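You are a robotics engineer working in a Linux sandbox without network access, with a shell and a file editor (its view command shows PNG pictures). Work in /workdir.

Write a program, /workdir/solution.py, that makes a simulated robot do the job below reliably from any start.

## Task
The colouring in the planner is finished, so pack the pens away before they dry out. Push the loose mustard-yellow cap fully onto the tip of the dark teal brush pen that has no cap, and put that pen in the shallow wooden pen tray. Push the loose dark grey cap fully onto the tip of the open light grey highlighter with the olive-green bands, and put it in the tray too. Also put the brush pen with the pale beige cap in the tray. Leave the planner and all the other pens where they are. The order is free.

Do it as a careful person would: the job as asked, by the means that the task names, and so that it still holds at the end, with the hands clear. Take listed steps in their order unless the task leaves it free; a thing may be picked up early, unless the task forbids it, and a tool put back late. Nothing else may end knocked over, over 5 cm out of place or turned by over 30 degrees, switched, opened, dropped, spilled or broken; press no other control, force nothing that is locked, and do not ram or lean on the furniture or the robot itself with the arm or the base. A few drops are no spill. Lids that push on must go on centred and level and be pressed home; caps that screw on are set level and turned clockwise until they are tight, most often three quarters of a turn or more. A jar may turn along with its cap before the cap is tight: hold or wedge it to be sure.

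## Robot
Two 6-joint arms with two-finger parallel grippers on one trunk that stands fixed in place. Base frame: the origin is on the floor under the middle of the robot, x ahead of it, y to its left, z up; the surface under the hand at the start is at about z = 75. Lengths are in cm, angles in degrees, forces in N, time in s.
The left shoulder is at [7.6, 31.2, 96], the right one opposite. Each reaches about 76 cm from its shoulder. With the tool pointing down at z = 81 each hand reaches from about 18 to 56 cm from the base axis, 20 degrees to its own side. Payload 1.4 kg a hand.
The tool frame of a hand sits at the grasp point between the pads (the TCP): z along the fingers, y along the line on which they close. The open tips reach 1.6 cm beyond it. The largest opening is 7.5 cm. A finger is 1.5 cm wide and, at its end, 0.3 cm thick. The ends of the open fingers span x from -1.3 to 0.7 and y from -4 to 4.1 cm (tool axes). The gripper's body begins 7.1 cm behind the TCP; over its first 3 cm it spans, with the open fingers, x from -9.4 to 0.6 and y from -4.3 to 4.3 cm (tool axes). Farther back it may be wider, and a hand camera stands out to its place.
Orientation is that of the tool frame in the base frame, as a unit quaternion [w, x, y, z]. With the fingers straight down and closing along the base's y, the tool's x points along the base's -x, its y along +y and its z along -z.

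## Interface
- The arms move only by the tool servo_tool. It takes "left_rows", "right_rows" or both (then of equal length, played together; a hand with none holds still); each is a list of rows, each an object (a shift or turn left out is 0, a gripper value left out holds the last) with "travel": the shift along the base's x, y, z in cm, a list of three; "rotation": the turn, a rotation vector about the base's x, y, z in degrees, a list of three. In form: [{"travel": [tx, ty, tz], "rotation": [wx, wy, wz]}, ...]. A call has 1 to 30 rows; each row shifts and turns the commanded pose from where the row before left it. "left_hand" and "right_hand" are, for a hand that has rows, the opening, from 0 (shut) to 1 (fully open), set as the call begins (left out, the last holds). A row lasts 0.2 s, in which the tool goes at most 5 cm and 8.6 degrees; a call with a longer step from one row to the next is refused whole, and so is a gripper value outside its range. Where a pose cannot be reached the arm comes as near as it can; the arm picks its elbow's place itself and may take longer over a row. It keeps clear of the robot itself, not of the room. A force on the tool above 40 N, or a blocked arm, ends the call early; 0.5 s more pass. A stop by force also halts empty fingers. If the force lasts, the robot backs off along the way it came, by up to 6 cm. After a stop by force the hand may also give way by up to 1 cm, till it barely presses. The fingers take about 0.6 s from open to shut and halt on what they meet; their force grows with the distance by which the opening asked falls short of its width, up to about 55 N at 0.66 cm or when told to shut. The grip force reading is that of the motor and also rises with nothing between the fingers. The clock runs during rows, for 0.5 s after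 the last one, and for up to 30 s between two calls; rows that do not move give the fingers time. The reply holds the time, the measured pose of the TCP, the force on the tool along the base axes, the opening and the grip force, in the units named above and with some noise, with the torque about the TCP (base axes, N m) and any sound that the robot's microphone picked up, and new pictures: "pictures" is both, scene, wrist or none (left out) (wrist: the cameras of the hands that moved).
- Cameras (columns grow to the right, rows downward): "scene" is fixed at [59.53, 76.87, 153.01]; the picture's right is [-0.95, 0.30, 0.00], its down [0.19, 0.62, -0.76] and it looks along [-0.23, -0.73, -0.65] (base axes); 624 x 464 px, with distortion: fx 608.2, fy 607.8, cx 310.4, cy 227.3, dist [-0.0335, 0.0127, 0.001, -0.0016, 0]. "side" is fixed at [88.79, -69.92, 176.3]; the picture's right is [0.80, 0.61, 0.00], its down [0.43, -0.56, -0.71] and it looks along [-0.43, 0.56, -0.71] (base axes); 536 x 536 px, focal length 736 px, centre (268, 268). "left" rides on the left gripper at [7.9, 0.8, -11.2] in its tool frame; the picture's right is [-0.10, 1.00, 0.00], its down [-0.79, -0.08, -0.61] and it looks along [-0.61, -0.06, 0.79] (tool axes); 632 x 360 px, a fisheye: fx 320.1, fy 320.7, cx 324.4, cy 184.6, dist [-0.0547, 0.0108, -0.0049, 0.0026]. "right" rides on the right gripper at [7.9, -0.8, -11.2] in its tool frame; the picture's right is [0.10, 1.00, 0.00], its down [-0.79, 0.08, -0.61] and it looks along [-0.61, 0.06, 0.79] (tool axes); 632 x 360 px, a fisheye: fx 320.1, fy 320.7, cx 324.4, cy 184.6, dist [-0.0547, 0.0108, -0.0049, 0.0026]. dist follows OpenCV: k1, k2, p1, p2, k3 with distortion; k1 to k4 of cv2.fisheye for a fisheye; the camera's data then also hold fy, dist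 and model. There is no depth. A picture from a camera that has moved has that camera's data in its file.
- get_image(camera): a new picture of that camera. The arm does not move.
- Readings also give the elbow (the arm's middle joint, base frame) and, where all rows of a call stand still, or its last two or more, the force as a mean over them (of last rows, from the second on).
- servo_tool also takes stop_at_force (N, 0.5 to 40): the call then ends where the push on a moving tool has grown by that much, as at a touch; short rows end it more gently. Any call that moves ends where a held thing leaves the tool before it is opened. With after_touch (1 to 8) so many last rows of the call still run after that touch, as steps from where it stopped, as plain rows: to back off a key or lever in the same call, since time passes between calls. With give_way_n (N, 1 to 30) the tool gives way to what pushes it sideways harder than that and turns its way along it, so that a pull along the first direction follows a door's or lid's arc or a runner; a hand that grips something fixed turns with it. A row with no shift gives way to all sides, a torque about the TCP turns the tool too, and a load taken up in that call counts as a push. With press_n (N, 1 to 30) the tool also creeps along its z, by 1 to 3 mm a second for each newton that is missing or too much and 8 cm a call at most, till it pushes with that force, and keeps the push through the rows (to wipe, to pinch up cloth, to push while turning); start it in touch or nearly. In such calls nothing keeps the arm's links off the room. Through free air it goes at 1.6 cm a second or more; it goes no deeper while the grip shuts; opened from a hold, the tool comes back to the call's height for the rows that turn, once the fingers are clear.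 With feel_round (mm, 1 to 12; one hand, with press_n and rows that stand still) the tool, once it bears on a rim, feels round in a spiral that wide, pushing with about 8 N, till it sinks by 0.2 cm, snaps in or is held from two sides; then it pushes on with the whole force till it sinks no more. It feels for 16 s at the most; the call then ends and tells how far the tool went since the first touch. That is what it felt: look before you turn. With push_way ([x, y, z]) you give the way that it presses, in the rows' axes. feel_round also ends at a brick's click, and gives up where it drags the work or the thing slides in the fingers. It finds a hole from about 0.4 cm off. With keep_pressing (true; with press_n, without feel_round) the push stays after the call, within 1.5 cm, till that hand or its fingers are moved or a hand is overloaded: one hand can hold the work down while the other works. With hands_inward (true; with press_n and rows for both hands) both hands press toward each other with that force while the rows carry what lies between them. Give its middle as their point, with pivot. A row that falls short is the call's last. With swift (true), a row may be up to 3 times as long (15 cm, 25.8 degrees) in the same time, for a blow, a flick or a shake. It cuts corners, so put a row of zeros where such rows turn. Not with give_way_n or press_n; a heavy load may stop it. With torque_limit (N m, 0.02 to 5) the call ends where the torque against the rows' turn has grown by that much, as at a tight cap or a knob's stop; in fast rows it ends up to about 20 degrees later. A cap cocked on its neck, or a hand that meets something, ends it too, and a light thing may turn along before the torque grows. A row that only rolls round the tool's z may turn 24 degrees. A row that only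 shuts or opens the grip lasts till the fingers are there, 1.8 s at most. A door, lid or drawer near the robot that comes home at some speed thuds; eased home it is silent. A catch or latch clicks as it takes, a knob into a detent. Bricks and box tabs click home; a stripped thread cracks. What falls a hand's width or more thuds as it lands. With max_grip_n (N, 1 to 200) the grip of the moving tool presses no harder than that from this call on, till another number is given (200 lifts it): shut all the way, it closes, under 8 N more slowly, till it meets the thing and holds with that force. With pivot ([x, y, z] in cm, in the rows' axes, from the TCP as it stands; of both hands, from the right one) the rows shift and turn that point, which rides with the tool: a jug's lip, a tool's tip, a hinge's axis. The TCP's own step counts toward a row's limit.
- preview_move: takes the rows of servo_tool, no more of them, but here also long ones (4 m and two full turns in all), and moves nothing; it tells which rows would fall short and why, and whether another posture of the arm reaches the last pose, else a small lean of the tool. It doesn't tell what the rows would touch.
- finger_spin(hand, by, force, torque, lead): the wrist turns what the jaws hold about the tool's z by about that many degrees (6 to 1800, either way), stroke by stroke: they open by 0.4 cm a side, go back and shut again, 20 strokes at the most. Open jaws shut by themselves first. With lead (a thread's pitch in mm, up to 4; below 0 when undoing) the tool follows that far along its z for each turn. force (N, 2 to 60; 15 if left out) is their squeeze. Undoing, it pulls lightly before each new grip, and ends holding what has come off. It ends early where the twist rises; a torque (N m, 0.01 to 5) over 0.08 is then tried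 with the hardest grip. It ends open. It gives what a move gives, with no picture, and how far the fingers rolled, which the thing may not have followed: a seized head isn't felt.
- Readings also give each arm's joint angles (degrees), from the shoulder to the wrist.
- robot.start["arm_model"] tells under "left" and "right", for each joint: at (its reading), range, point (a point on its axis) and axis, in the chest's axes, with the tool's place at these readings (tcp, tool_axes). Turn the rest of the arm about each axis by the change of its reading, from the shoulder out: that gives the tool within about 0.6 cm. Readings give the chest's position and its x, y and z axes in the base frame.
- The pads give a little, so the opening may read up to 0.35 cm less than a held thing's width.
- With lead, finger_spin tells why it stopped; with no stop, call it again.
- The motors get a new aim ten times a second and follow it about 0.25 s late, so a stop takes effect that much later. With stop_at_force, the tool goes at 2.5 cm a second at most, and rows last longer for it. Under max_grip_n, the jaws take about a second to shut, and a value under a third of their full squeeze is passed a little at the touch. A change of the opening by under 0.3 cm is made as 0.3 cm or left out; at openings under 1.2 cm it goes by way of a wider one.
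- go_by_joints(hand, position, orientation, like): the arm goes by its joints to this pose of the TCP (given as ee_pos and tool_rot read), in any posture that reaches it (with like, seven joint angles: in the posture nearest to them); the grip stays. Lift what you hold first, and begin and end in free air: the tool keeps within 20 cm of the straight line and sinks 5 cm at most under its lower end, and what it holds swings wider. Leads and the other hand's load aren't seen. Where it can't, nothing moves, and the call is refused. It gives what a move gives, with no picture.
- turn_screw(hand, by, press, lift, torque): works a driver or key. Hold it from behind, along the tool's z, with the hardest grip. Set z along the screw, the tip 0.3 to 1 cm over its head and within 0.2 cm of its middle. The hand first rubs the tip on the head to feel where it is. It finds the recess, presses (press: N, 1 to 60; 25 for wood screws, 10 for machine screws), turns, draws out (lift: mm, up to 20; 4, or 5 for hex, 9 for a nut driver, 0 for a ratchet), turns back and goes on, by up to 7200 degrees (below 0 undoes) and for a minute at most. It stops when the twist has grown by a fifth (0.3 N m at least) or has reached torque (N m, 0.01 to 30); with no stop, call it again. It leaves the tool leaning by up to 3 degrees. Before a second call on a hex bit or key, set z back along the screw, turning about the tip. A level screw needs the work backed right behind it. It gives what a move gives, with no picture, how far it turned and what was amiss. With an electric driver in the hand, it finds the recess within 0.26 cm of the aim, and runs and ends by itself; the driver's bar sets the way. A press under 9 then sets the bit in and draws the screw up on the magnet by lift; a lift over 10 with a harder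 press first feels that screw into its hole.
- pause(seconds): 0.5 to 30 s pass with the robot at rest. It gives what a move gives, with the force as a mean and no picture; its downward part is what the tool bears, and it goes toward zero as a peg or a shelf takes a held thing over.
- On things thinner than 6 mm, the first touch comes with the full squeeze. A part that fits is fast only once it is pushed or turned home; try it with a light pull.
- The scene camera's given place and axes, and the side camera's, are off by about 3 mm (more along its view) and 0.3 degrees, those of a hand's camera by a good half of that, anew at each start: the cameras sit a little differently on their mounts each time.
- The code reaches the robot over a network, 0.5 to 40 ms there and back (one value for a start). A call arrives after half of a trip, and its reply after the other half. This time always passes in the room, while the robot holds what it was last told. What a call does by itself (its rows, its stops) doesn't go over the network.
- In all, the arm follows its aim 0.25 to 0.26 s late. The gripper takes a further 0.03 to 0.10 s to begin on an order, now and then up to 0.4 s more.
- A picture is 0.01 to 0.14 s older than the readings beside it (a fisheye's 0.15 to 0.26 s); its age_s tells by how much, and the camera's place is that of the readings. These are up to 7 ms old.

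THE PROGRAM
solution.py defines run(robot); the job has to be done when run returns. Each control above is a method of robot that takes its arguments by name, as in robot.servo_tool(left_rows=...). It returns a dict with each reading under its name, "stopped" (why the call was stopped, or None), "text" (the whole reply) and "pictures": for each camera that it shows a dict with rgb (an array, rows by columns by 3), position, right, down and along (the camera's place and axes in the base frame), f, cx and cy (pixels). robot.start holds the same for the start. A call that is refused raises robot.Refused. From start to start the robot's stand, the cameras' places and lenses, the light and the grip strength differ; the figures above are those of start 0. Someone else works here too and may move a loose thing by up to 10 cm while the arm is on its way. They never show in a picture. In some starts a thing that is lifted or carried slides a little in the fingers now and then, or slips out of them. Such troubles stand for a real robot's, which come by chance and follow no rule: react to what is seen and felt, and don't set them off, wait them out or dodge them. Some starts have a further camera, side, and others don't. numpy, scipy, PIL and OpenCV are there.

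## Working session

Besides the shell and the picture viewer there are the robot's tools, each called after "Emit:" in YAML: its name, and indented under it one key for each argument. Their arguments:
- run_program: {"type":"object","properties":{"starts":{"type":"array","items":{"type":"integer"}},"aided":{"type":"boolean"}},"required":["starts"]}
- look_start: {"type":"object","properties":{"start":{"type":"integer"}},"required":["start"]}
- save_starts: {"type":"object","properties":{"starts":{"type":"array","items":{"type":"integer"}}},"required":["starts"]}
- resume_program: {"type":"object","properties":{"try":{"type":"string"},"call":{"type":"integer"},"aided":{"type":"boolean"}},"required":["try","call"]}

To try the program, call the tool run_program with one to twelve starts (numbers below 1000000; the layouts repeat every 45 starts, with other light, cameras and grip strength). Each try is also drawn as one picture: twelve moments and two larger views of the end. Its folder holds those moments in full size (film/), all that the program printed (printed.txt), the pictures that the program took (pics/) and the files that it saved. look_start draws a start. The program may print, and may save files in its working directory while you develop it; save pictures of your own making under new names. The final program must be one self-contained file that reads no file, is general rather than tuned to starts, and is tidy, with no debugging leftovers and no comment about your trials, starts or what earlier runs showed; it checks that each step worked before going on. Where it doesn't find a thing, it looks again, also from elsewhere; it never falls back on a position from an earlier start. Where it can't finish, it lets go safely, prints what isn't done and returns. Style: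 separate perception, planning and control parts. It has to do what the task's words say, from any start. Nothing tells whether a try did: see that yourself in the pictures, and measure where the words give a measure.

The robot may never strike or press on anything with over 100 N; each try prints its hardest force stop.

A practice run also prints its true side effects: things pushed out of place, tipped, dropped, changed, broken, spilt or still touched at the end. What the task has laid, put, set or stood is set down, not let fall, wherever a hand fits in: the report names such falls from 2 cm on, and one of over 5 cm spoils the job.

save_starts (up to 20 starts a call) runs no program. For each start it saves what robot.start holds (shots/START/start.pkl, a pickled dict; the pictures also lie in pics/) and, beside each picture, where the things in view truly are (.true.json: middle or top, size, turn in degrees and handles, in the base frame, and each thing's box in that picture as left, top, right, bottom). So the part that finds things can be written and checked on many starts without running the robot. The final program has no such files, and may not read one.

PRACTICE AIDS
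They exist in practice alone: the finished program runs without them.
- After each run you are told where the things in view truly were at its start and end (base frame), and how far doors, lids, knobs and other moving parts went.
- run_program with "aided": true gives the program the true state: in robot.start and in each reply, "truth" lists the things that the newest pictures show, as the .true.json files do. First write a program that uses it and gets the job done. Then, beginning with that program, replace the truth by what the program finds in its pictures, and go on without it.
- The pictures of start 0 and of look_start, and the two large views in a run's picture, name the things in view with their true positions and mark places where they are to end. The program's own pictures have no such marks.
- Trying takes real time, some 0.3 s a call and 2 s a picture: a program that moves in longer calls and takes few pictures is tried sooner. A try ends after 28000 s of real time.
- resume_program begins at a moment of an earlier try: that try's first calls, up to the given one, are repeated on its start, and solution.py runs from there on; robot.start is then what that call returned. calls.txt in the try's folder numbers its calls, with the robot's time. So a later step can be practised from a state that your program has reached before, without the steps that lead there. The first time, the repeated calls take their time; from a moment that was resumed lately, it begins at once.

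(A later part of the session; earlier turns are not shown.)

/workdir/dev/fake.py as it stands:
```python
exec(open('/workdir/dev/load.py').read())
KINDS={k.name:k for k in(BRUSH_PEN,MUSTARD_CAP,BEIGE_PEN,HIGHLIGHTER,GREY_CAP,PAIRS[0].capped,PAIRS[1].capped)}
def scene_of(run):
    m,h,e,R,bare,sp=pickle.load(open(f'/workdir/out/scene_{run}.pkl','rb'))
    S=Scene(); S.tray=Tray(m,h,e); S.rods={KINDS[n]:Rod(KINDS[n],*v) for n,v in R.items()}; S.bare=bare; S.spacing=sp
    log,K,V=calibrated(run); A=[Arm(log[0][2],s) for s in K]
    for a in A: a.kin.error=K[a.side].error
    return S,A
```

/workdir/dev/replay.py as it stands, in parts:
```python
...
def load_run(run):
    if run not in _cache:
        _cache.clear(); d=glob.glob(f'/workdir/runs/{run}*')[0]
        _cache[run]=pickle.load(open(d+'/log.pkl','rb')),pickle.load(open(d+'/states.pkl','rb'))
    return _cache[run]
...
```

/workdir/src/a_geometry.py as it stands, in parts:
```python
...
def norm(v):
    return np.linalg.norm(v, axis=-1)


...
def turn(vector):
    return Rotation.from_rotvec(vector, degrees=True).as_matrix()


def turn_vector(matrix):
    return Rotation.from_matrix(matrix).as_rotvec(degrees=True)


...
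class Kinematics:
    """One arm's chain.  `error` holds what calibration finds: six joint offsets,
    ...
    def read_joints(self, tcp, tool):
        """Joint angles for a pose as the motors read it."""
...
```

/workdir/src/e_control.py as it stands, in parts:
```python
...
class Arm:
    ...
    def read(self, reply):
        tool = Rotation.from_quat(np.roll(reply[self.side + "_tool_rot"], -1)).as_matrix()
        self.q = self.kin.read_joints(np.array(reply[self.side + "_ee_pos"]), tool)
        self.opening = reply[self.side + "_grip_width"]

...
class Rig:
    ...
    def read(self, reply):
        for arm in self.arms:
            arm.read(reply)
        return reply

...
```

```bash
cd /workdir; cat src/c_things.py
```

```text
# ======================================================================
# Perception: pens, caps and the tray
# ======================================================================


def ramp(value, off, on):
    return np.clip((value - off) / (on - off), 0, 1)


def shade(tints, colour):
    """How well tints fit a named colour, from 0 to 1."""
    blue, green, light = np.moveaxis(tints, -1, 0)
    if colour == "warm":
        return ramp(blue, 0.6, 0.38)
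    if colour == "wood":
        return ramp(blue, 0.27, 0.19) * ramp(blue, -0.42, -0.28) * ramp(green - 0.25 * blue, -0.14, -0.07) * ramp(light, -1, -0.8)
    if colour == "teal":
        return ramp(blue, 0.4, 0.65) * ramp(green, 0.22, 0.34) * ramp(light, 0.05, -0.12)
    if colour == "light":
        return ramp(blue, 0.4, 0.6) * ramp(green, 0.42, 0.34) * ramp(light, -0.6, -0.35) * ramp(light, 0.42, 0.3)
    if colour == "banded":
        return ramp(blue, 0.7, 0.45) * ramp(green, 0.08, 0.14) * ramp(light, -0.6, -0.35)
    if colour == "dark":
        return ramp(blue - 0.45 * light, 0.4, 0.6) * ramp(green - 0.35 * blue, 0.13, 0.07) * ramp(light, 0.0, -0.2)
    if colour == "mustard":
        return ramp(blue, -0.1, -0.3)
    return ramp(blue, 0.16, 0.28) * ramp(blue, 0.62, 0.5) * ramp(green, -0.05, 0.02) * ramp(light, -0.75, -0.5)


def blend(views, points):
    """The views' tints at these points, the sharpest views counting most, and whether any view shows them."""
    total, weights = np.zeros(points.shape), np.full(points.shape[:-1], 1e-9)
    for view in views:
        pixels, coarse = view.project(points), view.coarseness(points)
        weight = view.sees(pixels) * (coarse < 0.35) / (coarse + 0.05) ** 4
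        total += view.sample(view.tints, pixels) * weight[..., None]
        weights += weight
    return total / weights[..., None], weights > 1e-6


def likeness(rod, tints_at, least=0.0, lenient=False):
    """How well each of an array of places shows the rod's colours, with bare flanks.  `tints_at` gives tints
    and visibility at points.  To be `lenient` is to let parts be hidden, and one of them look wrong."""
    kind, score = rod.kind, np.ones(len(rod.front))
    flanks = [(0.2 * kind.length, 0.9 * kind.length, "warm", side * (kind.radius + 0.6)) for side in (-1, 1)]
    for first, last, colour, offset in [part + (0.0,) for part in kind.colours] + flanks:
        alive = np.flatnonzero(score > least)
        if not len(alive):
            break
        points = Rod(kind, rod.front[alive], rod.way[alive]).along(np.linspace(first, last, 7))
        across = unit(np.cross(rod.way[alive], UP))[:, None]
        fits = []
        for shift in (-0.42, 0.0, 0.42) if colour == "mustard" else (offset,):
            tints, seen = tints_at(points + shift * across)
            fits.append(np.where(seen, shade(tints, colour), 0.85 * lenient or 0.7 * (colour in ("warm", "wood"))))
        score[alive] *= np.clip(np.max(fits, 0).mean(1) / (0.4 if colour == "banded" else 0.85), 0.45 * lenient, 1)
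    return score


def best_apart(rods, scores, least, count=6):
    """The best few of an array of places, no two of them alike."""
    chosen, scores = [], scores.copy()
    while len(chosen) < count and len(scores) and scores.max() > least:
        near = (norm(rods.front - rods.front[scores.argmax()]) < 2.5) & (rods.way @ rods.way[scores.argmax()] > 0.8)
        top = near & (scores > 0.9 * scores.max())
        chosen.append(Rod(rods.kind, rods.front[top].mean(0), unit(rods.way[top].mean(0))))
        scores[near] = 0
    return chosen


def upright_likeness(rod, views):
    """How well each of an array of places shows a standing cap, with bare table on both its sides."""
    total, weights = np.zeros(len(rod.front)), np.full(len(rod.front), 1e-9)
    points = rod.along(np.linspace(0.5, rod.kind.length - 0.1, 5))
    for view in views if len(points) else ():
        across = unit(np.cross(points - view.eye, UP)) * (rod.kind.radius + 0.75)
        pixels = view.project(np.stack([points, points + across, points - across]))
        tints = view.sample(view.tints, pixels)
        weight = view.sees(pixels).all((0, 2)) / (view.coarseness(rod.front) + 0.05) ** 2
        total += weight * shade(tints[0], rod.kind.colours[0][2]).mean(1) * shade(tints[1:], "wood").mean(2).prod(0)
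        weights += weight
    return total / weights


SCAN_STEP = 0.025


def scan(view, kind, centres, ways, reach):
    """The steps from wood toward the kind's colour along lines through the centres; NaN where the view shows none."""
    offsets = np.arange(-reach - 0.4, reach + 0.41, SCAN_STEP)
    pixels = view.project(centres[:, None] + offsets[:, None] * ways[:, None])
    blur = np.clip(0.6 / np.median(norm(np.diff(pixels, axis=1))), 2.0, 5.0)
    blue = view.sample(view.tints, pixels) @ [1.0, 0.0, -kind.darkness]
    steps = 3.5 * blur * ndimage.gaussian_filter1d(blue, blur, axis=1, order=1)
    return offsets, np.where(ndimage.minimum_filter1d(view.sees(pixels), 9, axis=1), steps, np.nan)


def centre_of_step(offsets, steps, near):
    weights = np.maximum(np.nan_to_num(steps), 0) ** 2 * (np.abs(offsets - near[:, None]) < 0.17) + 1e-12
    return (weights * offsets).sum(1) / weights.sum(1)


def outline_cues(rod, view, reach, free):
    """Where the view shows the rod's middle line: (place on the rod, normal, offset along it) for each
    station at which both edges show, and the number of stations in view."""
    stations = np.array([(s, np.interp(s, (a, b), (ra, rb)), sign) for a, b, ra, rb, sign in rod.kind.outline
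                         for s in np.arange(a, b + 0.01, 0.2)])
    back, radius, sign = stations.T
    centres = rod.at(back)
    normals = unit(np.cross(centres - view.eye, rod.way))
    offsets, lead = scan(view, rod.kind, centres - radius[:, None] * normals, normals, reach)
    _, trail = scan(view, rod.kind, centres + radius[:, None] * normals, normals, reach)
    lead, trail = lead * sign[:, None], -trail * sign[:, None]
    shown = ~np.isnan(lead + trail)[:, len(offsets) // 2] & (angle_between(centres - view.eye, rod.way) % 168 > 12)
    shown &= (free[0] < back) & (back < free[1])
    both = np.nan_to_num(np.minimum(ndimage.maximum_filter1d(np.nan_to_num(lead), 5, axis=1),
                                    ndimage.maximum_filter1d(np.nan_to_num(trail), 5, axis=1)))
    both *= np.abs(offsets) <= reach
    near = offsets[both.argmax(1)]
    found = (centre_of_step(offsets, lead, near) + centre_of_step(offsets, trail, near)) / 2
    good = shown & (both.max(1) > 0.16)
    return back[good], normals[good], found[good], shown.sum()


def step_cues(rod, view, reach):
    """Where the view shows the rod's ends and colour borders, in the form that outline_cues gives."""
    back, radius, sign, end = np.array(rod.kind.steps, float).T
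    sight = unit(rod.at(back) - view.eye)
    sideways = unit(np.cross(sight, rod.way))
    facing = unit(np.cross(sideways, rod.way))
    facing *= -np.sign(dot(facing, sight))[:, None]
    face_shows = (end > 0) & ((sight @ rod.way < 0) == (back < 1))
    points = rod.at(back) + facing * np.where(face_shows, -radius, radius)[:, None]
    normals = unit(rod.way - sight * (sight @ rod.way)[:, None])
    slant = normals @ rod.way
    steps = 0
    for share in (-0.35, 0.0, 0.35):
        offsets, line = scan(view, rod.kind, points + share * radius[:, None] * sideways, normals, reach)
        steps = steps - line * sign[:, None] / 3
    shifts = offsets[np.abs(offsets) <= reach]
    together = sum(np.interp(shifts * k, offsets, np.clip(np.nan_to_num(line), -0.3, 0.8)) for k, line in zip(slant, steps))
    near = shifts[np.argmax(together - 0.1 * (shifts / reach) ** 2)] * slant
    found = centre_of_step(offsets, steps, near)
    strength = np.array([np.interp(at, offsets, line) for at, line in zip(found, steps)])
    good = np.nan_to_num(strength) > 0.2
    return back[good], normals[good], found[good]


@dataclass
class Fit:
    """A rod as the views show it: the share of its visible outline that was found, that outline's length
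    in each view, and the number of ends and borders that fix it lengthwise."""

    rod: Rod
    support: float
    lengths: np.ndarray
    anchors: int

    @property
    def good(self):
        return self.support > 0.5 and self.lengths.sum() > 0.5 and self.anchors > 0


def fit_rod(rod, views, pivot, across, spread, reach=(0.8, 1.3), free=(-1, np.inf)):
    """Refine a rod's place.  `spread` is the doubt about the given one at `pivot` (back from the front):
    lengthwise, along `across` and square to both in cm, then of its direction those two ways in degrees.
    `reach` is how far to seek sideways and lengthwise, `free` the stretch of its outline that nothing covers."""
    across = unit(across - rod.way * (across @ rod.way))
    frame = np.array([rod.way, across, np.cross(rod.way, across)])
    spread = np.r_[spread[:3], np.radians(spread[3:])]
    origin, state = rod.at(pivot), np.zeros(5)
    for sideways, lengthwise in (reach, (0.6 * reach[0], reach[1]), (0.25, 0.4), (0.2, 0.25)):
        cues, shown = [], 0
        for number, view in enumerate(views):
            *line, count = outline_cues(rod, view, sideways, free)
            shown += count
            steps = step_cues(rod, view, lengthwise) if reach[1] else ()
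            for found, mark, error in ((line, number, 2.0), (steps, -1, 1.0)):
                error *= 0.012 + 0.2 * norm(origin - view.eye) / view.lens[0, 0]
                cues += [(back, *normal, offset, error, mark) for back, normal, offset in zip(*found)]
        if not cues:
            return Fit(rod, 0.0, np.zeros(len(views)), 0)
        cues = np.array(cues)
        normals, (offsets, errors, marks) = cues[:, 1:4] @ frame.T, cues[:, 4:].T
        slope = np.c_[normals, normals[:, 1:] * (pivot - cues[:, :1])]
        wanted = offsets + slope @ state
        for tolerance in sideways * np.array([2, 1, 0.5, 0.25, 0.2]):
            trust = 1 / errors**2 / (1 + ((wanted - slope @ state) / max(tolerance, 0.07)) ** 2) ** 2
            state = np.linalg.solve((slope.T * trust) @ slope + np.diag(spread**-2), (slope.T * trust) @ wanted)
        way = unit(np.r_[1, state[3:]] @ frame)
        rod = Rod(rod.kind, origin + state[:3] @ frame + pivot * way, way)
    agree = np.abs(wanted - slope @ state) < np.where(marks < 0, 0.25, 0.08 + errors)
    lengths = 0.2 * np.array([(agree & (marks == number)).sum() for number in range(len(views))])
    return Fit(rod, min((agree & (marks >= 0)).sum() / max(shown, 1), 1.0), lengths, int((agree & (marks < 0)).sum()))


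def fit_resting(rod, views, level=True):
    """Refine a rod at rest.  Unless it is known to be `level`, its height and slope are found too."""
    if rod.standing:
        fit = fit_rod(rod, views, 0.0, direction(0), (0.02, 1, 1, 0.1, 0.1))
        fit.rod = Rod(rod.kind, fit.rod.front, DOWN)
        return fit
    height, slope = (0.002, 0.01) if level else (0.7, 4)
    return fit_rod(rod, views, rod.kind.length / 2, np.cross(rod.way, UP), (1.5, 1, height, 8, slope))


def fit_held(held, view):
    """Refine a rod that the pads hold by their own hand's view, which tells how far it has slid along itself."""
    fits = []
    for slide in (0.0, -0.7, 0.7, -1.4, 1.4):
        rod = Rod(held.kind, held.at(slide), held.way).carried(view.tcp, view.tool)
        fit = fit_rod(rod, [view], held.pad_place + slide, view.tool[:, 1], (0.5, 0.1, 0.002, 1.0, 0.01), (0.5, 0.45))
        fits.append((fit.good * (fit.anchors + 4 * fit.support - 0.4 * abs(slide)), fit))
    return max(fits, key=lambda entry: entry[0])[1]


def fit_facing(held, own, other, covered):
    """Refine a rod that the pads hold by both hands' views; its front is `covered` this far.  The other hand's
    view tells how it has swung between the pads, if it shows enough of it."""
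    rod, free = held.carried(own.tcp, own.tool), (covered, held.pad_place - 0.85)
    for swing in (2.0, 12.0):
        fit = fit_rod(rod, [own, other], 1.0, own.tool[:, 1], (0.002, 1.5, 1.5, 3.0, swing), (1.2, 0), free)
        if fit.lengths[1] < 1.1:
            break
    return fit


def is_bare(view, place):
    """Whether the view shows nothing but wood where a rod is to lie."""
    points = place.spine(15)[:, None] + np.array([-0.5, 0.0, 0.5])[:, None] * unit(np.cross(place.way, UP))
    tints, seen = blend([view], points)
    return ((shade(tints, "warm") < 0.5) & seen).sum() < 4


def find_rim(views, guess, reach, swing):
    """The tray near a guess, by the light stripe of its rim, and how plainly its second faintest side shows."""
    step, best = 0.1, (-np.inf, guess, 0.0)
    half = np.round((Tray.INNER + Tray.WALL / 2) / step).astype(int)
    span = int(reach / step)
    along, across = np.meshgrid(*[np.arange(-n - span - 8, n + span + 9) * step for n in half], indexing="ij")
    for heading in guess.heading + swing:
        frame = Tray(guess.middle, heading)
        points = frame.point(along, across, Tray.RIM_Z)
        ridges, weights = np.zeros((2,) + along.shape), np.zeros(along.shape)
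        for view in views:
            pixels = view.project(points)
            tints = view.sample(view.tints, pixels)
            light = tints[..., 2]
            weight = ndimage.minimum_filter(view.sees(pixels), 11) / (view.coarseness(points) + 0.1) ** 2
            for axis in (0, 1):
                top, side = ndimage.uniform_filter1d(light, 4, axis, origin=0), ndimage.uniform_filter1d(light, 3, axis)
                top = (top + np.roll(top, -1, axis)) / 2
                rises = np.clip([top - np.roll(side, shift, axis) for shift in (-4, 4)], -0.2, 0.35)
                ridges[axis] += weight * rises.mean(0) * shade(tints, "warm")
            weights += weight
        sums, counts = [], []
        for axis in (0, 1):
            for store, raster in ((sums, ridges[axis] / (weights + 1e-9)), (counts, (weights > 0) * 1.0)):
                line = ndimage.uniform_filter1d(raster, 2 * half[1 - axis] - 9, 1 - axis)
                for sign in (-1, 1):
                    i, j = half + 8 + sign * half * np.eye(2, dtype=int)[axis]
                    store.append(line[i:i + 2 * span + 1, j:j + 2 * span + 1])
        score = np.sum(sums, 0)
        cell = np.unravel_index(score.argmax(), score.shape)
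        if score[cell] > best[0]:
            plain = np.sort([s[cell] / max(c[cell], 0.15) for s, c in zip(sums, counts)])[1]
            best = score[cell], Tray(frame.point(*((np.array(cell) - span) * step), 0)[:2], heading), plain
    return best[1:]


def points_forward(rod, views):
    """Whether an open pen shows slimmer at its supposed tip than at its other end."""
    first, _, slim, full, _ = rod.kind.outline[0]
    if full - slim < 0.1:
        return True
    back = np.r_[first, first + 0.25, rod.kind.length - 0.3 - np.linspace(0, 1, 5)]
    tints, seen = blend(views, rod.at(back)[:, None] + np.linspace(-0.7, 0.7, 15)[:, None] * np.cross(rod.way, UP))
    bulk = np.clip(tints[..., 0], 0, 1).sum(1)
    return not seen.all() or bulk[:2].mean() < bulk[2:].mean()


SURE = 0.25


def recognise(rod, views):
    """A resting rod refined by the views, and how surely they show it there, from 0 to 1.
    One view is taken for a close look at a known thing: it need not show all of it, and tells nothing of its height."""
    close = len(views) == 1
    fit = fit_resting(rod, views, close)
    if not fit.good or not (close or points_forward(fit.rod, views)):
        return fit.rod, 0.0
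    if rod.standing:
        return fit.rod, fit.support * upright_likeness(fit.rod.as_array, views)[0]
    return fit.rod, fit.support * likeness(fit.rod.as_array, lambda points: blend(views, points), lenient=close)[0]


class TableMap:
    """What a set of views shows at the height of a lying pen."""

    HEIGHT = TABLE_Z + 0.6

    def __init__(self, views):
        self.views, self.plan = views, Plan(0.2)
        self.tints, self.seen = blend(views, self.plan.points(self.HEIGHT))
        wood = ndimage.binary_opening((shade(self.tints, "wood") > 0.5) & self.seen, np.ones((5, 5)))
        patches, _ = ndimage.label(wood)
        self.bare = wood & (np.bincount(patches.ravel())[patches] * self.plan.step**2 > 40)
        self.on_table = ndimage.distance_transform_edt(~self.bare) * self.plan.step < 1.6

    def tints_at(self, points):
        return self.plan.lookup(self.tints, points), self.plan.lookup(self.seen, points)

    def shows(self, rod):
        """Whether the views are sharp enough at a rod's place to tell if it is there."""
        points = rod.spine()
        return np.any([view.sees(view.project(points)) & (view.coarseness(points) < 0.16) for view in self.views], 0).all()

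    def lying(self, kind, allowed):
        """Rough places at which a thing of this kind may lie."""
        first, last, colour = kind.colours[0]
        seeds = self.plan.points(self.HEIGHT)[(shade(self.tints, colour) > 0.6) & self.seen & allowed]
        seeds = seeds[::len(seeds) // 6000 + 1]
        ways = direction(np.arange(0, 360, 2 if kind.length > 10 else 6))
        fronts = seeds[:, None] + ways * (first + last) / 2
        rods = Rod(kind, fronts.reshape(-1, 3), np.tile(ways, (len(seeds), 1)))
        likely = shade(self.tints_at(rods.at(first))[0], colour) * shade(self.tints_at(rods.at(last))[0], colour) > 0.1
        rods = Rod(kind, rods.front[likely], rods.way[likely])
        return best_apart(rods, likeness(rods, self.tints_at, 0.2), 0.2)

    def standing(self, kind, allowed):
        """Rough places at which a cap of this kind may stand on its mouth."""
        tops = self.plan.points(TABLE_Z + kind.length - 0.2)
        tints, seen = blend(self.views, tops)
        fronts = tops[(shade(tints, kind.colours[0][2]) > 0.4) & seen & allowed] - (kind.length - 0.2) * UP
        rods = Rod(kind, fronts, np.tile(DOWN, (len(fronts), 1)))
        return best_apart(rods, upright_likeness(rods, self.views), 0.2)

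    def find(self, kind, tray):
        """The likeliest thing of this kind outside the tray's own row of pens, and how surely it is one."""
        allowed = self.on_table & ~tray.taken(self.plan.xy)
        guesses = self.lying(kind, allowed) + (self.standing(kind, allowed) if kind is GREY_CAP else [])
        found = [recognise(guess, self.views) for guess in guesses]
        return max(found, key=lambda entry: entry[1], default=(None, 0.0))

    def find_tray(self):
        """The tray, found from the row of teal pens in it, or None."""
        teal = shade(self.tints, "teal") * self.seen
        cell = np.unravel_index(ndimage.gaussian_filter(teal, 4 / self.plan.step).argmax(), teal.shape)
        row = np.r_[self.plan.xy[cell], Tray.RIM_Z]
        gx, gy = np.gradient(ndimage.gaussian_filter(teal, 1)) * (norm(self.plan.xy - row[:2]) < 6)
        heading = np.degrees(np.arctan2(-2 * (gx * gy).sum(), (gy**2 - gx**2).sum())) / 2
        views = sorted(self.views, key=lambda view: view.coarseness(row) + 1 - view.sees(view.project(row)))[:4]
        tray, _ = find_rim(views, Tray(row[:2], heading), 8.0, np.arange(-3, 3.1, 1.5))
        tray, plain = find_rim(views, tray, 0.6, np.arange(-1.5, 1.6, 0.5))
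        if plain < 0.06:
            return None
        if tray.local(row)[1] < 0:
            tray.heading += 180
        across = np.arange(-Tray.INNER[1], Tray.INNER[1], 0.1)
        points = tray.point(np.linspace(-6, 2, 17)[:, None], across, Tray.FLOOR_Z + 0.5)
        pens = shade(blend(views, points)[0], "teal").mean(0) > 0.5
        tray.edge = across[pens.argmax()] - 0.1
        return tray


class Scene:
    """What is known of the table: the tray, the job's things that are at rest, and the room among the others."""

    def __init__(self):
        self.tray, self.rods, self.plan = None, {}, Plan(0.2)
        self.bare = np.zeros(self.plan.shape, bool)
        self.spacing = np.zeros(self.plan.shape)

    def update(self, table, kinds):
        """Take in a new map, and seek the things of these kinds in it."""
        tray = table.find_tray()
        if tray is not None:
            self.move_tray(tray)
        if self.tray is None:
            return
        found = []
        for kind in kinds:
            again = recognise(self.rods[kind], table.views) if kind in self.rods else (None, 0.0)
            found.append(again if again[1] > SURE else table.find(kind, self.tray))
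        self.rods = {kind: rod for kind, rod in self.rods.items() if not table.shows(rod)}
        for rod, sureness in sorted(found, key=lambda entry: -entry[1]):
            if sureness > SURE and all(other.distance(rod.middle) > 0 for other in self.rods.values() if other.kind is not rod.kind):
                self.rods[rod.kind] = self.settled(rod, table.views)
        points = self.plan.points(TABLE_Z)
        self.bare = np.where(table.seen, table.bare, self.bare) | (self.tray.inside(points) > -1.2)
        for rod in self.rods.values():
            self.bare |= rod.distance(points) < (3.0 if rod.standing else 0.85)
        self.spacing = ndimage.distance_transform_edt(self.bare) * self.plan.step

    def settled(self, rod, views):
        """The rod refitted as lying level, unless something props it up."""
        inside, height = self.tray.inside(rod.spine()), self.floor(rod.middle) + rod.kind.radius
        if rod.standing or rod.middle[2] > height + 0.75 or (inside.min() < -0.2 and inside.max() > -Tray.WALL):
            return rod
        return fit_resting(Rod(rod.kind, np.r_[rod.front[:2], height], unit(rod.way * [1, 1, 0])), views).rod

    def move_tray(self, tray):
        """Note where the tray now is; what lay in it has gone along."""
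        if self.tray is not None:
            tray.edge = self.tray.edge
            for kind, rod in self.rods.items():
                if self.tray.inside(rod.middle) > 0:
                    self.rods[kind] = rod.in_hand(*self.tray.frame).carried(*tray.frame)
        self.tray = tray

    def floor(self, points):
        return np.where(self.tray.inside(points) > 0, Tray.FLOOR_Z, TABLE_Z)

    def room(self, points, ignoring=None):
        """The level distance from each point to the nearest thing, wall or edge."""
        inside = self.tray.inside(points)
        within = np.minimum(inside, self.tray.edge - self.tray.local(points)[..., 1])
        room = np.where(inside > 0, within, np.minimum(self.plan.lookup(self.spacing, points), -inside - Tray.WALL))
        for kind, rod in self.rods.items():
            if kind is not ignoring:
                room = np.minimum(room, rod.distance(points))
        return room

    def packed(self, kind):
        rod = self.rods.get(kind)
        return rod is not None and self.tray.inside(rod.spine()).min() > -0.15 and rod.spine()[:, 2].max() < Tray.RIM_Z
```

```bash
cd /workdir; cat dev/tail.py; cat dev/n.sh; cat dev/v2.py; cat dev/replay.py; ls runs | tail -20
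```

```text
# ---------------- development only
import pickle, time, traceback
np.set_printoptions(suppress=True, linewidth=200, precision=2)
VERBOSE = 2
_NAMES = {"open brush pen": "ochre brush pen", "mustard cap": "ochre pen cap", "open highlighter": "olive highlighter", "grey cap": "olive highlighter cap",
          "beige-capped pen": "sand brush pen", "capped highlighter": "olive highlighter", "capped brush pen": "ochre brush pen"}
class Rec:
    def __init__(s, robot): s.r = robot; s.start = robot.start; s.log = [('start', {}, robot.start)]; s.Refused = robot.Refused; s.notes = []
    def __getattr__(s, n):
        f = getattr(s.r, n)
        def g(**k):
            o = f(**k); s.log.append((n, k, o))
            m = [l for l in o['text'].split('\n') if not l.startswith(('left_', 'right_', 'chest', 'time', 'left joints', 'right joints', 'truth', 'Picture', 'picture'))]
            if n == 'servo_tool' and (o.get('stopped') or o.get('heard') or 'reach' in o['text']): say('MSG', o.get('stopped'), o.get('heard'), str(m)[:300])
            return o
        return g
def say(*a, loud=False):
    line = f"[{len(REC.log)-1} t{REC.log[-1][2].get('time', 0):.0f}] " + ' '.join(str(x) for x in a)
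    REC.notes.append(line)
    if loud: print(line)
def _truth(name):
    for t in REC.log[-1][2].get('truth', []):
        if t['name'] == _NAMES.get(name, name) and 'centre' in t: return np.array(t['centre']), t.get('yaw'), t.get('tilt')
def _fmt(r): return f"{r.kind.name} mid {r.middle} hd {heading_of(r.way):.1f} rise {np.degrees(np.arcsin(r.way[2])):.1f}"
def _wrap(cls, name, after=None, before=None):
    f = getattr(cls, name) if cls else globals()[name]
    def g(*a, **k):
        if before: before(*a, **k)
        r = f(*a, **k)
        if after: after(r, *a, **k)
        return r
    if cls: setattr(cls, name, g)
    else: globals()[name] = g
def _snap(tag, job):
    STATES.append((len(REC.log) - 1, tag, pickle.dumps(dict(err=[a.kin.error for a in job.rig.arms], aim=[a.aim for a in job.rig.arms],
        held=[a.held and (a.held.kind.name, a.held.front, a.held.way) for a in job.rig.arms], tray=job.scene.tray and (job.scene.tray.middle, job.scene.tray.heading, job.scene.tray.edge),
        rods={k.name: (r.front, r.way) for k, r in job.scene.rods.items()}, bare=np.packbits(job.scene.bare), capped=[p in job.capped for p in PAIRS]))))
STATES = []
_wrap(Job, '__init__', after=lambda r, job, robot: globals().__setitem__('JOB', job))
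_wrap(Job, 'cap', before=lambda job, p: _snap('cap', job)); _wrap(Job, 'pack', before=lambda job, p: _snap('pack', job))
_wrap(Rig, 'look', after=lambda r, *a: _snap('look', JOB))
_wrap(None, 'calibrate', after=lambda r, v: say('calibrated', r))
_wrap(Job, 'survey', after=lambda r, job: say('survey', job.scene.tray, *['\n      ' + _fmt(x) for x in job.scene.rods.values()]))
_wrap(Handling, 'take', before=lambda s, h: say('TAKE', h.held.kind.name, h.arm.side, f'back {h.held.pad_place:.1f} way', h.held.way), after=lambda r, s, h: say(' width', h.arm.opening))
_wrap(Handling, 'put', before=lambda s, a, p: say('PUT', a.side, _fmt(p)))
_wrap(Capping, 'carry_out', before=lambda s: say('MEET', s.pen_arm.side, s.meeting.tip, heading_of(s.meeting.way).round(), s.meeting.way[2].round(2), np.array(s.meeting.rolls)), after=lambda r, s: say('CAPPED'))
_wrap(None, 'recognise', after=lambda r, rod, v: len(v) == 1 and say(' spot', _fmt(r[0]), f'sure {r[1]:.2f}', 'moved', r[0].middle - rod.middle, 'T', _truth(rod.kind.name)))
_wrap(None, 'fit_held', after=lambda f, h, v: say(' load', _fmt(f.rod), f'sup {f.support:.2f}', f.lengths, f.anchors, f'back {h.pad_place:.2f}>{f.rod.in_hand(v.tcp, v.tool).pad_place:.2f}', 'T', _truth(f.rod.kind.name)))
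_wrap(None, 'fit_facing', after=lambda f, h, v, o, c: say(' face', _fmt(f.rod), f'sup {f.support:.2f}', f.lengths, 'moved', f.rod.in_hand(v.tcp, v.tool).at(1) - h.at(1), f.rod.in_hand(v.tcp, v.tool).way, 'T', _truth(f.rod.kind.name)))
def _gap(a): p, c = a[0].load, a[1].load; return f'gap {(c.front - p.front) @ p.way:.2f} miss {norm(np.cross(c.front - p.front, p.way)):.2f} skew {angle_between(p.way, -c.way):.1f}'
_wrap(Capping, 'sight', after=lambda r, s: say(' SIGHT', r, _gap(s.arms)))
_wrap(Capping, 'thread', after=lambda r, s: say(' threaded', _gap(s.arms)))
_wrap(None, 'find_rim', after=lambda r, v, g, *a: len(v) == 1 and say(' rim', r[0].middle, f'{r[0].heading:.1f} plain {r[1]:.2f}', r[0].middle - g.middle))
_wrap(Rig, 'glide', after=lambda r, s, a, *x, **k: VERBOSE > 1 and say('   glide', a.side, r))
_wrap(Capping, 'press', after=lambda r, s, rest, f: say(f'  press {f:.1f}', _gap(s.arms), s.rig.heard, 'strain', *[np.abs(x.aim - x.q).max().round(1) for x in s.arms]))
_wrap(Trouble, '__init__', before=lambda s, t: say('TROUBLE', t))
ROUNDS = 1
_run = run
def run(robot):
    global REC
    REC = Rec(robot); t = time.process_time()
    try: _run(REC)
    except Exception: say(traceback.format_exc(), loud=True)
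    finally:
        say('end cpu', round(time.process_time() - t), loud=True)
        open('notes.txt', 'w').write('\n'.join(REC.notes) + '\n'); pickle.dump(REC.log, open('log.pkl', 'wb')); pickle.dump(STATES, open('states.pkl', 'wb'))
#!/bin/bash
# n.sh RUN from to [pattern to drop]
awk -v a=$2 -v b=$3 '{ if (match($0,/^\[[0-9]+/)) n=substr($0,2,RLENGTH-1)+0; if (n>=a && n<=b) print }' /workdir/runs/$1*/notes.txt | grep -vE "${4:-zzzz}" | sed -E 's/\(array\(//; s/np.float64//g; s/ +/ /g' | cut -c1-${W:-200}
exec(open('dev/replay.py').read())
ims=[]
for n in map(int,sys.argv[2:]):
    J,V=job_at(sys.argv[1],n); L=[a.load for a in J.rig.arms if a.held]; c=max(L,key=lambda r:r.kind.length).front
    for v in V: ims+=[show(v,L,2.0,c,(190,330),False)]
mont(ims,'out/a.png',8)
exec(open('/workdir/dev/fake.py').read())
class Stub:
    Refused=RuntimeError
    def __init__(s,start): s.start=start
    def servo_tool(s,**k): return s.reply
_cache={}
def load_run(run):
    if run not in _cache:
        _cache.clear(); d=glob.glob(f'/workdir/runs/{run}*')[0]
        _cache[run]=pickle.load(open(d+'/log.pkl','rb')),pickle.load(open(d+'/states.pkl','rb'))
    return _cache[run]
def job_at(run,n):
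    log,states=load_run(run); st=pickle.loads([s for s in states if s[0]<=n][-1][2])
    stub=Stub(log[0][2]); J=Job(stub); stub.reply=log[n][2]; J.rig.read(stub.reply); S=J.scene
    for a,e,aim,h in zip(J.rig.arms,st['err'],st['aim'],st['held']):
        a.kin.error=e; a.aim=aim; a.held=h and Rod(KINDS[h[0]],h[1],h[2])
    if st['tray']: S.tray=Tray(*st['tray'])
    S.rods={KINDS[k]:Rod(KINDS[k],*v) for k,v in st['rods'].items()}
    S.bare=np.unpackbits(st['bare'])[:S.bare.size].reshape(S.bare.shape)>0; S.spacing=ndimage.distance_transform_edt(S.bare)*S.plan.step
    J.capped={p for p,c in zip(PAIRS,st['capped']) if c}
    arms=[a for a in J.rig.arms if a.side in stub.reply.get('pictures',{})]
    J.rig.check_grips=lambda:None
    return J,(J.rig.look(*arms) if arms else [])
def show(v,rods=(),k=1,centre=None,size=None,mask=True):
    im=v.rgb[...,::-1].copy()
    if mask: im[...,2]=np.where(v.clear>0,im[...,2],np.minimum(im[...,2].astype(int)+50,255))
    im=cv2.resize(im,None,fx=k,fy=k,interpolation=cv2.INTER_CUBIC)
    for r in rods: draw_rod(im,v,r,(0,255,0),k)
    if centre is not None:
        c=(v.project(centre)*k).astype(int); im=np.pad(im,((size[1],size[1]),(size[0],size[0]),(0,0)))
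        im=im[c[1]+size[1]//2:c[1]+size[1]*3//2,c[0]+size[0]//2:c[0]+size[0]*3//2]
    return np.ascontiguousarray(im)
009_start5
009_start6
009_start7
010_start0
010_start5
010_start6
010_start7
011_start0
012_start0
013_start0
014_start0
014_start1
014_start2
014_start3
015_start0
015_start1
015_start2
015_start3
015_start8
015_start9
```

```bash
cd /workdir; cat > dev/t40.py <<'E'
exec(open('/workdir/dev/replay.py').read())
# commanded pose reconstruction vs. measured: lag in cm / deg at each call, around the presses
def walk(run):
    log,_=load_run(run); st=log[0][2]
    kin={s:Kinematics(st,s) for s in ('left','right')}
    def meas(o,s): return np.array(o[s+'_ee_pos']),Rotation.from_quat(np.roll(o[s+'_tool_rot'],-1)).as_matrix()
    cmd={s:meas(st,s) for s in kin}
    for n,(name,k,o) in enumerate(log[1:],1):
        out={}
        for s in kin:
            p,R=cmd[s]
            for r in k.get(s+'_rows',[]):
                p=p+np.array(r.get('travel',[0,0,0])); R=turn(np.array(r.get('rotation',[0,0,0.])))@R
            cmd[s]=p,R; m=meas(o,s)
            out[s]=(norm(p-m[0]),norm(turn_vector(R@m[1].T)),kin[s].read_joints(p,R)-kin[s].read_joints(*m),np.array(o[s+'_contact_force']))
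        yield n,k,o,out
if __name__=='__main__':
  for spec in sys.argv[1:]:
    run,a,b=spec.split(':')
    for n,k,o,out in walk(run):
        if int(a)<=n<=int(b):
            print(n,f"t{o['time']:.1f}",len(k.get('left_rows',[])),len(k.get('right_rows',[])),*[f"| {s[0]} lag {v[0]:.1f}cm {v[1]:.0f}deg dq {v[2].round(0)} F {norm(v[3]):.0f}" for s,v in out.items()],o.get('heard') or '',o['stopped'] or '')
        if o['stopped'] and n>=int(a): print(o['text'].split('\n')[0][:600]); break
E
python dev/t40.py 015_start0:228:240 015_start1:262:272 015_start8:233:242
```

```text
228 t493.6 1 1 | l lag 0.1cm 0deg dq [ 0.  0. -0.  0.  0.  0.] F 2 | r lag 18.4cm 48deg dq [ 33.   6.  -9.   8.   3. -14.] F 0  
229 t495.6 0 7 | l lag 0.1cm 0deg dq [ 0.  0. -0.  0.  0.  0.] F 2 | r lag 18.4cm 48deg dq [ 34.   5.  -7.   7.   2. -14.] F 3  
230 t497.6 0 7 | l lag 0.1cm 0deg dq [ 0.  0. -0.  0.  0.  0.] F 3 | r lag 18.3cm 48deg dq [ 34.   5.  -6.   7.   2. -13.] F 1  
231 t499.5 0 7 | l lag 0.1cm 0deg dq [ 0.  0. -0.  0.  0.  0.] F 2 | r lag 18.3cm 48deg dq [ 35.   4.  -5.   6.   2. -13.] F 1  
232 t501.1 5 5 | l lag 1.9cm 4deg dq [-1.  1.  0.  2.  2.  0.] F 3 | r lag 17.7cm 48deg dq [ 35.   4.  -5.   9.   1. -13.] F 2  
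233 t502.6 5 5 | l lag 4.7cm 10deg dq [-2.  1.  1.  5.  5. -0.] F 9 | r lag 17.0cm 50deg dq [ 35.   4.  -4.  14.   1. -13.] F 8  
234 t504.1 5 5 | l lag 6.7cm 14deg dq [-3.  2.  1.  7.  7.  0.] F 7 | r lag 16.7cm 51deg dq [ 35.   4.  -3.  17.   1. -13.] F 9  
235 t505.5 4 4 | l lag 7.9cm 17deg dq [-3.  3.  1.  9.  8.  0.] F 9 | r lag 16.5cm 52deg dq [ 35.   4.  -3.  19.   0. -13.] F 10  
236 t507.3 4 4 | l lag 10.5cm 23deg dq [-4.  4.  1. 13. 13.  0.] F 8 | r lag 16.4cm 56deg dq [ 35.   4.  -2.  25.   3. -14.] F 2  stopped in row 4 (left hand): the arm was blocked; the commanded pose is now the measured one
time: 507.3
262 t557.3 0 6 | l lag 0.2cm 0deg dq [-0.  0. -0.  0.  0.  0.] F 1 | r lag 0.1cm 0deg dq [ 0.  0. -0.  0. -0.  0.] F 1  
263 t558.0 1 1 | l lag 0.2cm 0deg dq [-0.  0. -0.  0.  0.  0.] F 1 | r lag 0.1cm 0deg dq [ 0.  0. -0.  0. -0.  0.] F 0  
264 t560.0 0 7 | l lag 0.2cm 0deg dq [-0.  0. -0.  0.  0.  0.] F 1 | r lag 0.1cm 0deg dq [-0.  0. -0.  0. -0. -0.] F 1  
265 t562.0 0 7 | l lag 0.2cm 0deg dq [-0.  0. -0.  0.  0.  0.] F 1 | r lag 0.0cm 0deg dq [-0.  0.  0.  0. -0. -0.] F 2  
266 t563.9 0 7 | l lag 0.2cm 0deg dq [-0.  0. -0.  0.  0.  0.] F 1 | r lag 0.2cm 0deg dq [-0.  0. -0.  0. -0.  0.] F 2  
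267 t565.4 5 5 | l lag 2.3cm 4deg dq [ 1.  0.  0.  1. -3.  0.] F 4 | r lag 1.2cm 3deg dq [ 0. -0. -1. -1. -2.  0.] F 4  
268 t567.1 6 6 | l lag 5.6cm 9deg dq [ 3.  1.  0.  2. -6.  0.] F 7 | r lag 2.9cm 7deg dq [ 0. -1. -1. -3. -6.  0.] F 6  
269 t568.6 5 5 | l lag 8.0cm 14deg dq [ 4.  1.  1.  3. -9.  0.] F 9 | r lag 4.2cm 10deg dq [ 1. -1. -2. -4. -9.  0.] F 9  
270 t570.4 4 4 | l lag 10.1cm 18deg dq [  5.   1.   1.   4. -13.   0.] F 2 | r lag 5.8cm 15deg dq [  1.  -1.  -2.  -5. -12.  -0.] F 1  stopped in row 4 (left hand): the arm was blocked; the commanded pose is now the measured one
time: 570.4
233 t497.2 1 1 | l lag 0.1cm 0deg dq [-0. -0.  0. -0. -0. -0.] F 1 | r lag 0.2cm 0deg dq [-0.  0. -0.  1. -0.  0.] F 2  
234 t499.3 0 7 | l lag 0.2cm 0deg dq [-0. -0.  0. -0. -0. -0.] F 1 | r lag 0.3cm 0deg dq [-0.  0. -0. -0. -0. -0.] F 11  
235 t501.3 0 7 | l lag 0.3cm 0deg dq [ 0. -1.  1. -0. -0. -0.] F 1 | r lag 0.1cm 0deg dq [ 0.  0. -0. -0.  0.  0.] F 5  
236 t503.2 0 7 | l lag 0.3cm 1deg dq [ 0. -0.  1.  0. -0. -0.] F 0 | r lag 0.1cm 0deg dq [-0.  0. -0. -0. -0.  0.] F 8  
237 t504.8 5 5 | l lag 1.0cm 2deg dq [ 0. -0. -0. -1. -2. -0.] F 3 | r lag 2.2cm 4deg dq [ 1. -0. -0. -1. -2. -0.] F 3  
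238 t506.5 6 6 | l lag 2.6cm 6deg dq [ 1. -0. -0. -2. -6. -0.] F 6 | r lag 5.5cm 9deg dq [ 3. -0. -1. -3. -6.  0.] F 7  
239 t508.1 5 5 | l lag 3.8cm 9deg dq [ 2. -0. -0. -3. -9.  0.] F 11 | r lag 8.0cm 13deg dq [ 4. -1. -2. -4. -9.  0.] F 9  
240 t509.4 4 4 | l lag 4.6cm 11deg dq [  2.  -0.  -1.  -3. -10.   0.] F 11 | r lag 9.6cm 16deg dq [  5.  -1.  -2.  -5. -11.  -0.] F 12  
241 t511.2 4 4 | l lag 6.3cm 15deg dq [  3.  -0.  -0.  -4. -15.   0.] F 1 | r lag 12.1cm 21deg dq [  5.  -1.  -2.  -7. -15.  -0.] F 4  stopped in row 4 (right hand): the arm was blocked; the commanded pose is now the measured one
time: 511.2
```

```bash
cd /workdir; cat > dev/t41.py <<'E'
src=open('/workdir/dev/t40.py').read().split("if __name__")[0]; exec(src)
for run in sys.argv[1:]:
    best=[]
    try:
      for n,k,o,out in walk(run):
        for s,v in out.items():
            if v[0]>6 or v[1]>20: best.append((n,s[0],round(v[0],1),round(v[1]),int(np.abs(v[2]).max()),o.get('heard') or '', (o['stopped'] or '')[:40]))
        if o['stopped'] or 'reach' in o['text']: break
    except Exception as e: print('err',e)
    print(run,best[:14])
E
python dev/t41.py 014_start0 014_start1 014_start2 014_start3 015_start2 015_start3 015_start9 015_start1 015_start8 013_start0 012_start0; grep -h "MEET\|snap\b" runs/015*/notes.txt | grep -E "MEET|MSG" | cut -c1-120; grep -h "blocked" runs/*/calls.txt | head
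```

```text
014_start0 [(104, 'l', np.float64(6.2), 16, 10, '', ''), (105, 'l', np.float64(7.1), 18, 11, '', ''), (106, 'l', np.float64(8.0), 21, 13, '', '')]
014_start1 [(120, 'r', np.float64(6.4), 10, 5, '', ''), (121, 'r', np.float64(7.3), 11, 6, '', ''), (122, 'l', np.float64(6.1), 17, 16, '', ''), (122, 'r', np.float64(8.2), 13, 6, '', ''), (153, 'l', np.float64(6.5), 17, 16, '', ''), (153, 'r', np.float64(6.6), 11, 6, '', '')]
014_start2 []
014_start3 [(107, 'r', np.float64(6.3), 10, 5, 'snap', ''), (235, 'r', np.float64(14.9), 36, 30, '', 'stopped in row 9 (right hand): the held ')]
015_start2 [(95, 'r', np.float64(6.5), 11, 6, '', ''), (96, 'r', np.float64(7.3), 12, 6, 'snap', ''), (202, 'l', np.float64(6.8), 16, 10, '', ''), (202, 'r', np.float64(6.6), 15, 9, '', ''), (203, 'l', np.float64(7.8), 18, 11, 'snap', ''), (203, 'r', np.float64(7.6), 17, 10, 'snap', '')]
015_start3 [(93, 'r', np.float64(6.3), 10, 5, '', ''), (94, 'r', np.float64(7.2), 11, 6, 'snap', ''), (186, 'r', np.float64(1.3), 37, 30, 'thud', 'stopped in row 15 (right hand): the held')]
015_start9 [(133, 'r', np.float64(6.3), 9, 4, '', ''), (134, 'r', np.float64(7.4), 11, 5, '', ''), (135, 'r', np.float64(8.5), 12, 6, '', ''), (136, 'r', np.float64(9.5), 14, 7, 'snap', ''), (226, 'l', np.float64(17.1), 41, 25, '', '')]
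015_start1 [(156, 'r', np.float64(6.6), 11, 7, '', ''), (157, 'r', np.float64(7.5), 13, 7, 'snap', ''), (269, 'l', np.float64(8.0), 14, 9, '', ''), (270, 'l', np.float64(10.1), 18, 13, '', 'stopped in row 4 (left hand): the arm wa')]
015_start8 [(123, 'l', np.float64(6.0), 14, 14, 'snap', ''), (123, 'r', np.float64(6.3), 10, 5, 'snap', ''), (239, 'r', np.float64(8.0), 13, 8, '', ''), (240, 'r', np.float64(9.6), 16, 10, '', ''), (241, 'l', np.float64(6.3), 15, 14, '', 'stopped in row 4 (right hand): the arm w'), (241, 'r', np.float64(12.1), 21, 14, '', 'stopped in row 4 (right hand): the arm w')]
013_start0 []
012_start0 []
[71 t168] MEET left [40. 21. 82.] -135.0 0.26 [20. 70.]
[92 t212] MSG None snap ['heard: snap']
[179 t396] MEET left [ 37. -24.  82.] 75.0 -0.26 [-70.   0.]
[182 t410] MEET left [ 37. -24.  82.] 75.0 -0.26 [-70.   0.]
[210 t460] MEET left [ 37. -24.  82.] 75.0 -0.26 [-70.   0.]
[74 t173] MEET left [31. 24. 82.] -45.0 0.26 [-40. -50.]
[108 t239] MEET left [31. 24. 82.] -45.0 0.26 [-40. -50.]
[129 t286] MEET left [31. 27. 82.] -60.0 0.26 [-30. -60.]
[157 t338] MSG None snap ['heard: snap']
[249 t527] MEET left [ 34. -30.  82.] -150.0 -0.26 [50. 40.]
[275 t582] MEET left [ 34. -30.  82.] -150.0 -0.26 [50. 40.]
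[300 t635] MEET left [ 46. -30.  82.] -135.0 -0.26 [70. 30.]
[74 t172] MEET left [31. 24. 82.] -60.0 0.26 [-30. -60.]
[96 t213] MSG None snap ['heard: snap']
[183 t395] MEET right [40. 18. 82.] -75.0 0.0 [70. 10.]
[203 t433] MSG None snap ['heard: snap']
[72 t172] MEET left [34. 24. 82.] -60.0 0.26 [-20. -70.]
[94 t214] MSG None snap ['heard: snap']
[184 t404] MEET left [ 37. -30.  82.] -135.0 -0.26 [60. 30.]
[213 t476] MEET left [ 37. -30.  82.] -120.0 -0.26 [70. 20.]
[241 t540] MEET left [ 34. -24.  82.] -135.0 -0.26 [50. 40.]
[76 t179] MEET left [37. 30. 82.] -90.0 0.26 [-20. -70.]
[100 t227] MEET left [37. 27. 82.] -75.0 0.26 [-20. -70.]
[123 t271] MSG None snap ['heard: snap']
[210 t455] MEET left [40. 30. 82.] -60.0 0.0 [-20. -60.]
[246 t523] MEET left [40. 30. 82.] -60.0 0.0 [-20. -60.]
[277 t582] MSG None snap ['heard: snap', 'stops so far: 1']
[73 t172] MEET left [31. 30. 82.] -45.0 0.26 [-30. -60.]
[104 t233] MEET left [31. 30. 82.] -45.0 0.26 [-30. -60.]
[136 t293] MSG None snap ['heard: snap']
[224 t475] MEET right [37. 21. 82.] -75.0 0.0 [60. 10.]
[226 t483] MEET right [37. 21. 82.] -75.0 0.0 [60. 10.]
[229 t493] MEET right [37.  21.  79.6] -75.0 0.0 [60. 10.]
[256 t541] MSG None snap ['heard: snap']
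```

```bash
cd /workdir; python - <<'E'
exec(open('/workdir/dev/replay.py').read())
log,_=load_run('015_start0')
for n in (182,236,237):
    print(n,log[n][1].keys(), log[n][2]['stopped']); print(log[n][2]['text'][:1500]); print()
log,_=load_run('015_start3')
for n in (237,243):
    print(n,log[n][1].keys(), log[n][2]['stopped']); print([l for l in log[n][2]['text'].split('\n') if 'would' in l or 'reach' in l]); print()
E
```

```text
182 dict_keys(['right_rows']) None
time: 409.5
left_ee_pos: [35.31, -27.73, 83.53]
left_tool_rot: [0.516, 0.573, 0.593, 0.231]
left_contact_force: [-4.8, 16.0, 3.9]
left_wrist_torque: [0.01, 0.01, 0.13]
left_grip_width: 0.91
left_grip_force: 55.0
left_joint angles: [76.2, 77.2, 0.0, 41.7, 5.9, 140.9, -39.8]
left_elbow: [12.59, 3.11, 101.9]
right_ee_pos: [46.32, -34.18, 81.26]
right_tool_rot: [-0.044, -0.191, 0.98, -0.026]
right_contact_force: [-8.5, 1.2, 0.3]
right_wrist_torque: [-0.08, -0.03, -0.02]
right_grip_width: 1.12
right_grip_force: 54.9
right_joint angles: [-1.8, 50.4, 0.0, 72.1, 61.8, 94.0, -23.6]
right_elbow: [28.28, -30.7, 112.8]
right hand out of reach, approached as far as the arm can: row 10 (row 10: the arm would meet the other arm; short by 1.9 cm and 5.0 degrees)
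right joints allow a turn about the tool's z of: [0.0, -90.0]
chest position: [-0.02, -0.03, 95.99]
chest axes: [[1.0, 0.0001, 0.0], [-0.0001, 1.0, 0.0], [0.0, 0.0, 1.0]]

236 dict_keys(['left_rows', 'right_rows']) stopped in row 4 (left hand): the arm was blocked; the commanded pose is now the measured one
time: 507.3
left_ee_pos: [35.37, -28.81, 83.19]
left_tool_rot: [0.529, 0.58, 0.586, 0.201]
left_contact_force: [-2.0, 7.0, 2.1]
left_mean force: [-3.5, -12.57, 3.06]
left_wrist_torque: [-0.11, 0.03, -0.06]
left_grip_width: 0.91
left_grip_force: 54.4
left_joint angles: [76.0, 77.1, 0.0, 42.9, 2.1, 137.4, -40.7]
left_elbow: [12.72, 3.11, 101.89]
right_ee_pos: [37.9, -22.34, 82.01]
right_tool_rot: [-0.073, -0.549, 0.832, -0.042]
right_contact_force: [-1.4, 1.0, -1.1]
right_mean force: [5.46, 12.91, -4.16]
right_wrist_torque: [0.08, -0.09, 0.01]
right_grip_width: 1.01
right_grip_force: 55.2
right_joint angles: [22.1, 34.2, 0.0, 100.1, 53.0, 96.4, -44.3]
right_elbow: [21.6, -23.7, 117.8]
left joints allow a turn about the tool's z of: [30.0, -160.0]
right joints allow a turn about the tool's z of: [170.0, -70.0]
chest position: [-0.02, -0.03, 95.99]
chest axes: [[1.0, 0.0, 0.0], [0.0, 1.0, 0.0], [0.0, 0.0, 1.0]]
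stops so far: 1
stopped in row 4 (left hand): the arm was blocked; the commanded pose is now the measured one

237 dict_keys(['right_rows']) None
time: 509.9
left_ee_pos: [35.41, -28.05, 83.14]
left_tool_rot: [0.519, 0.58, 0.588, 0.222]
left_contact_force: [-2.9, 6.2, 0.7]
left_wrist_torque: [-0.12, 0.08, -0.06]
left_grip_width: 0.91
left_grip_force: 55.1
left_joint angles: [76.0, 77.1, 0.0, 42.8, 3.9, 139.4, -40.8]
left_elbow: [12.72, 3.11, 101.89]
right_ee_pos: [38.35, -20.2, 81.68]
right_tool_rot: [-0.101, -0.548, 0.828, -0.061]
right_contact_force: [0.8, 0.7, -0.5]
right_wrist_torque: [0.05, 0.02, -0.01]
right_grip_width: 1.01
right_grip_force: 54.9
right_joint angles: [25.8, 39.9, 0.0, 92.7, 58.0, 98.4, -40.5]
right_elbow: [23.0, -21.8, 116.31]
right joints allow a turn about the tool's z of: [160.0, -70.0]
chest position: [-0.02, -0.03, 95.99]
chest axes: [[1.0, 0.0, 0.0], [0.0, 1.0, 0.0], [0.0, 0.0, 1.0]]
stops so far: 1

237 dict_keys(['left_rows', 'right_rows']) None
["left hand out of reach, approached as far as the arm can: row 2 (row 2: the arm would meet the robot's body; short by 0.8 cm and 1.0 degrees)"]

243 dict_keys(['left_rows']) None
["left hand out of reach, approached as far as the arm can: row 1 (row 1: the arm would meet the robot's body; short by 2.4 cm and 4.0 degrees)"]
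```

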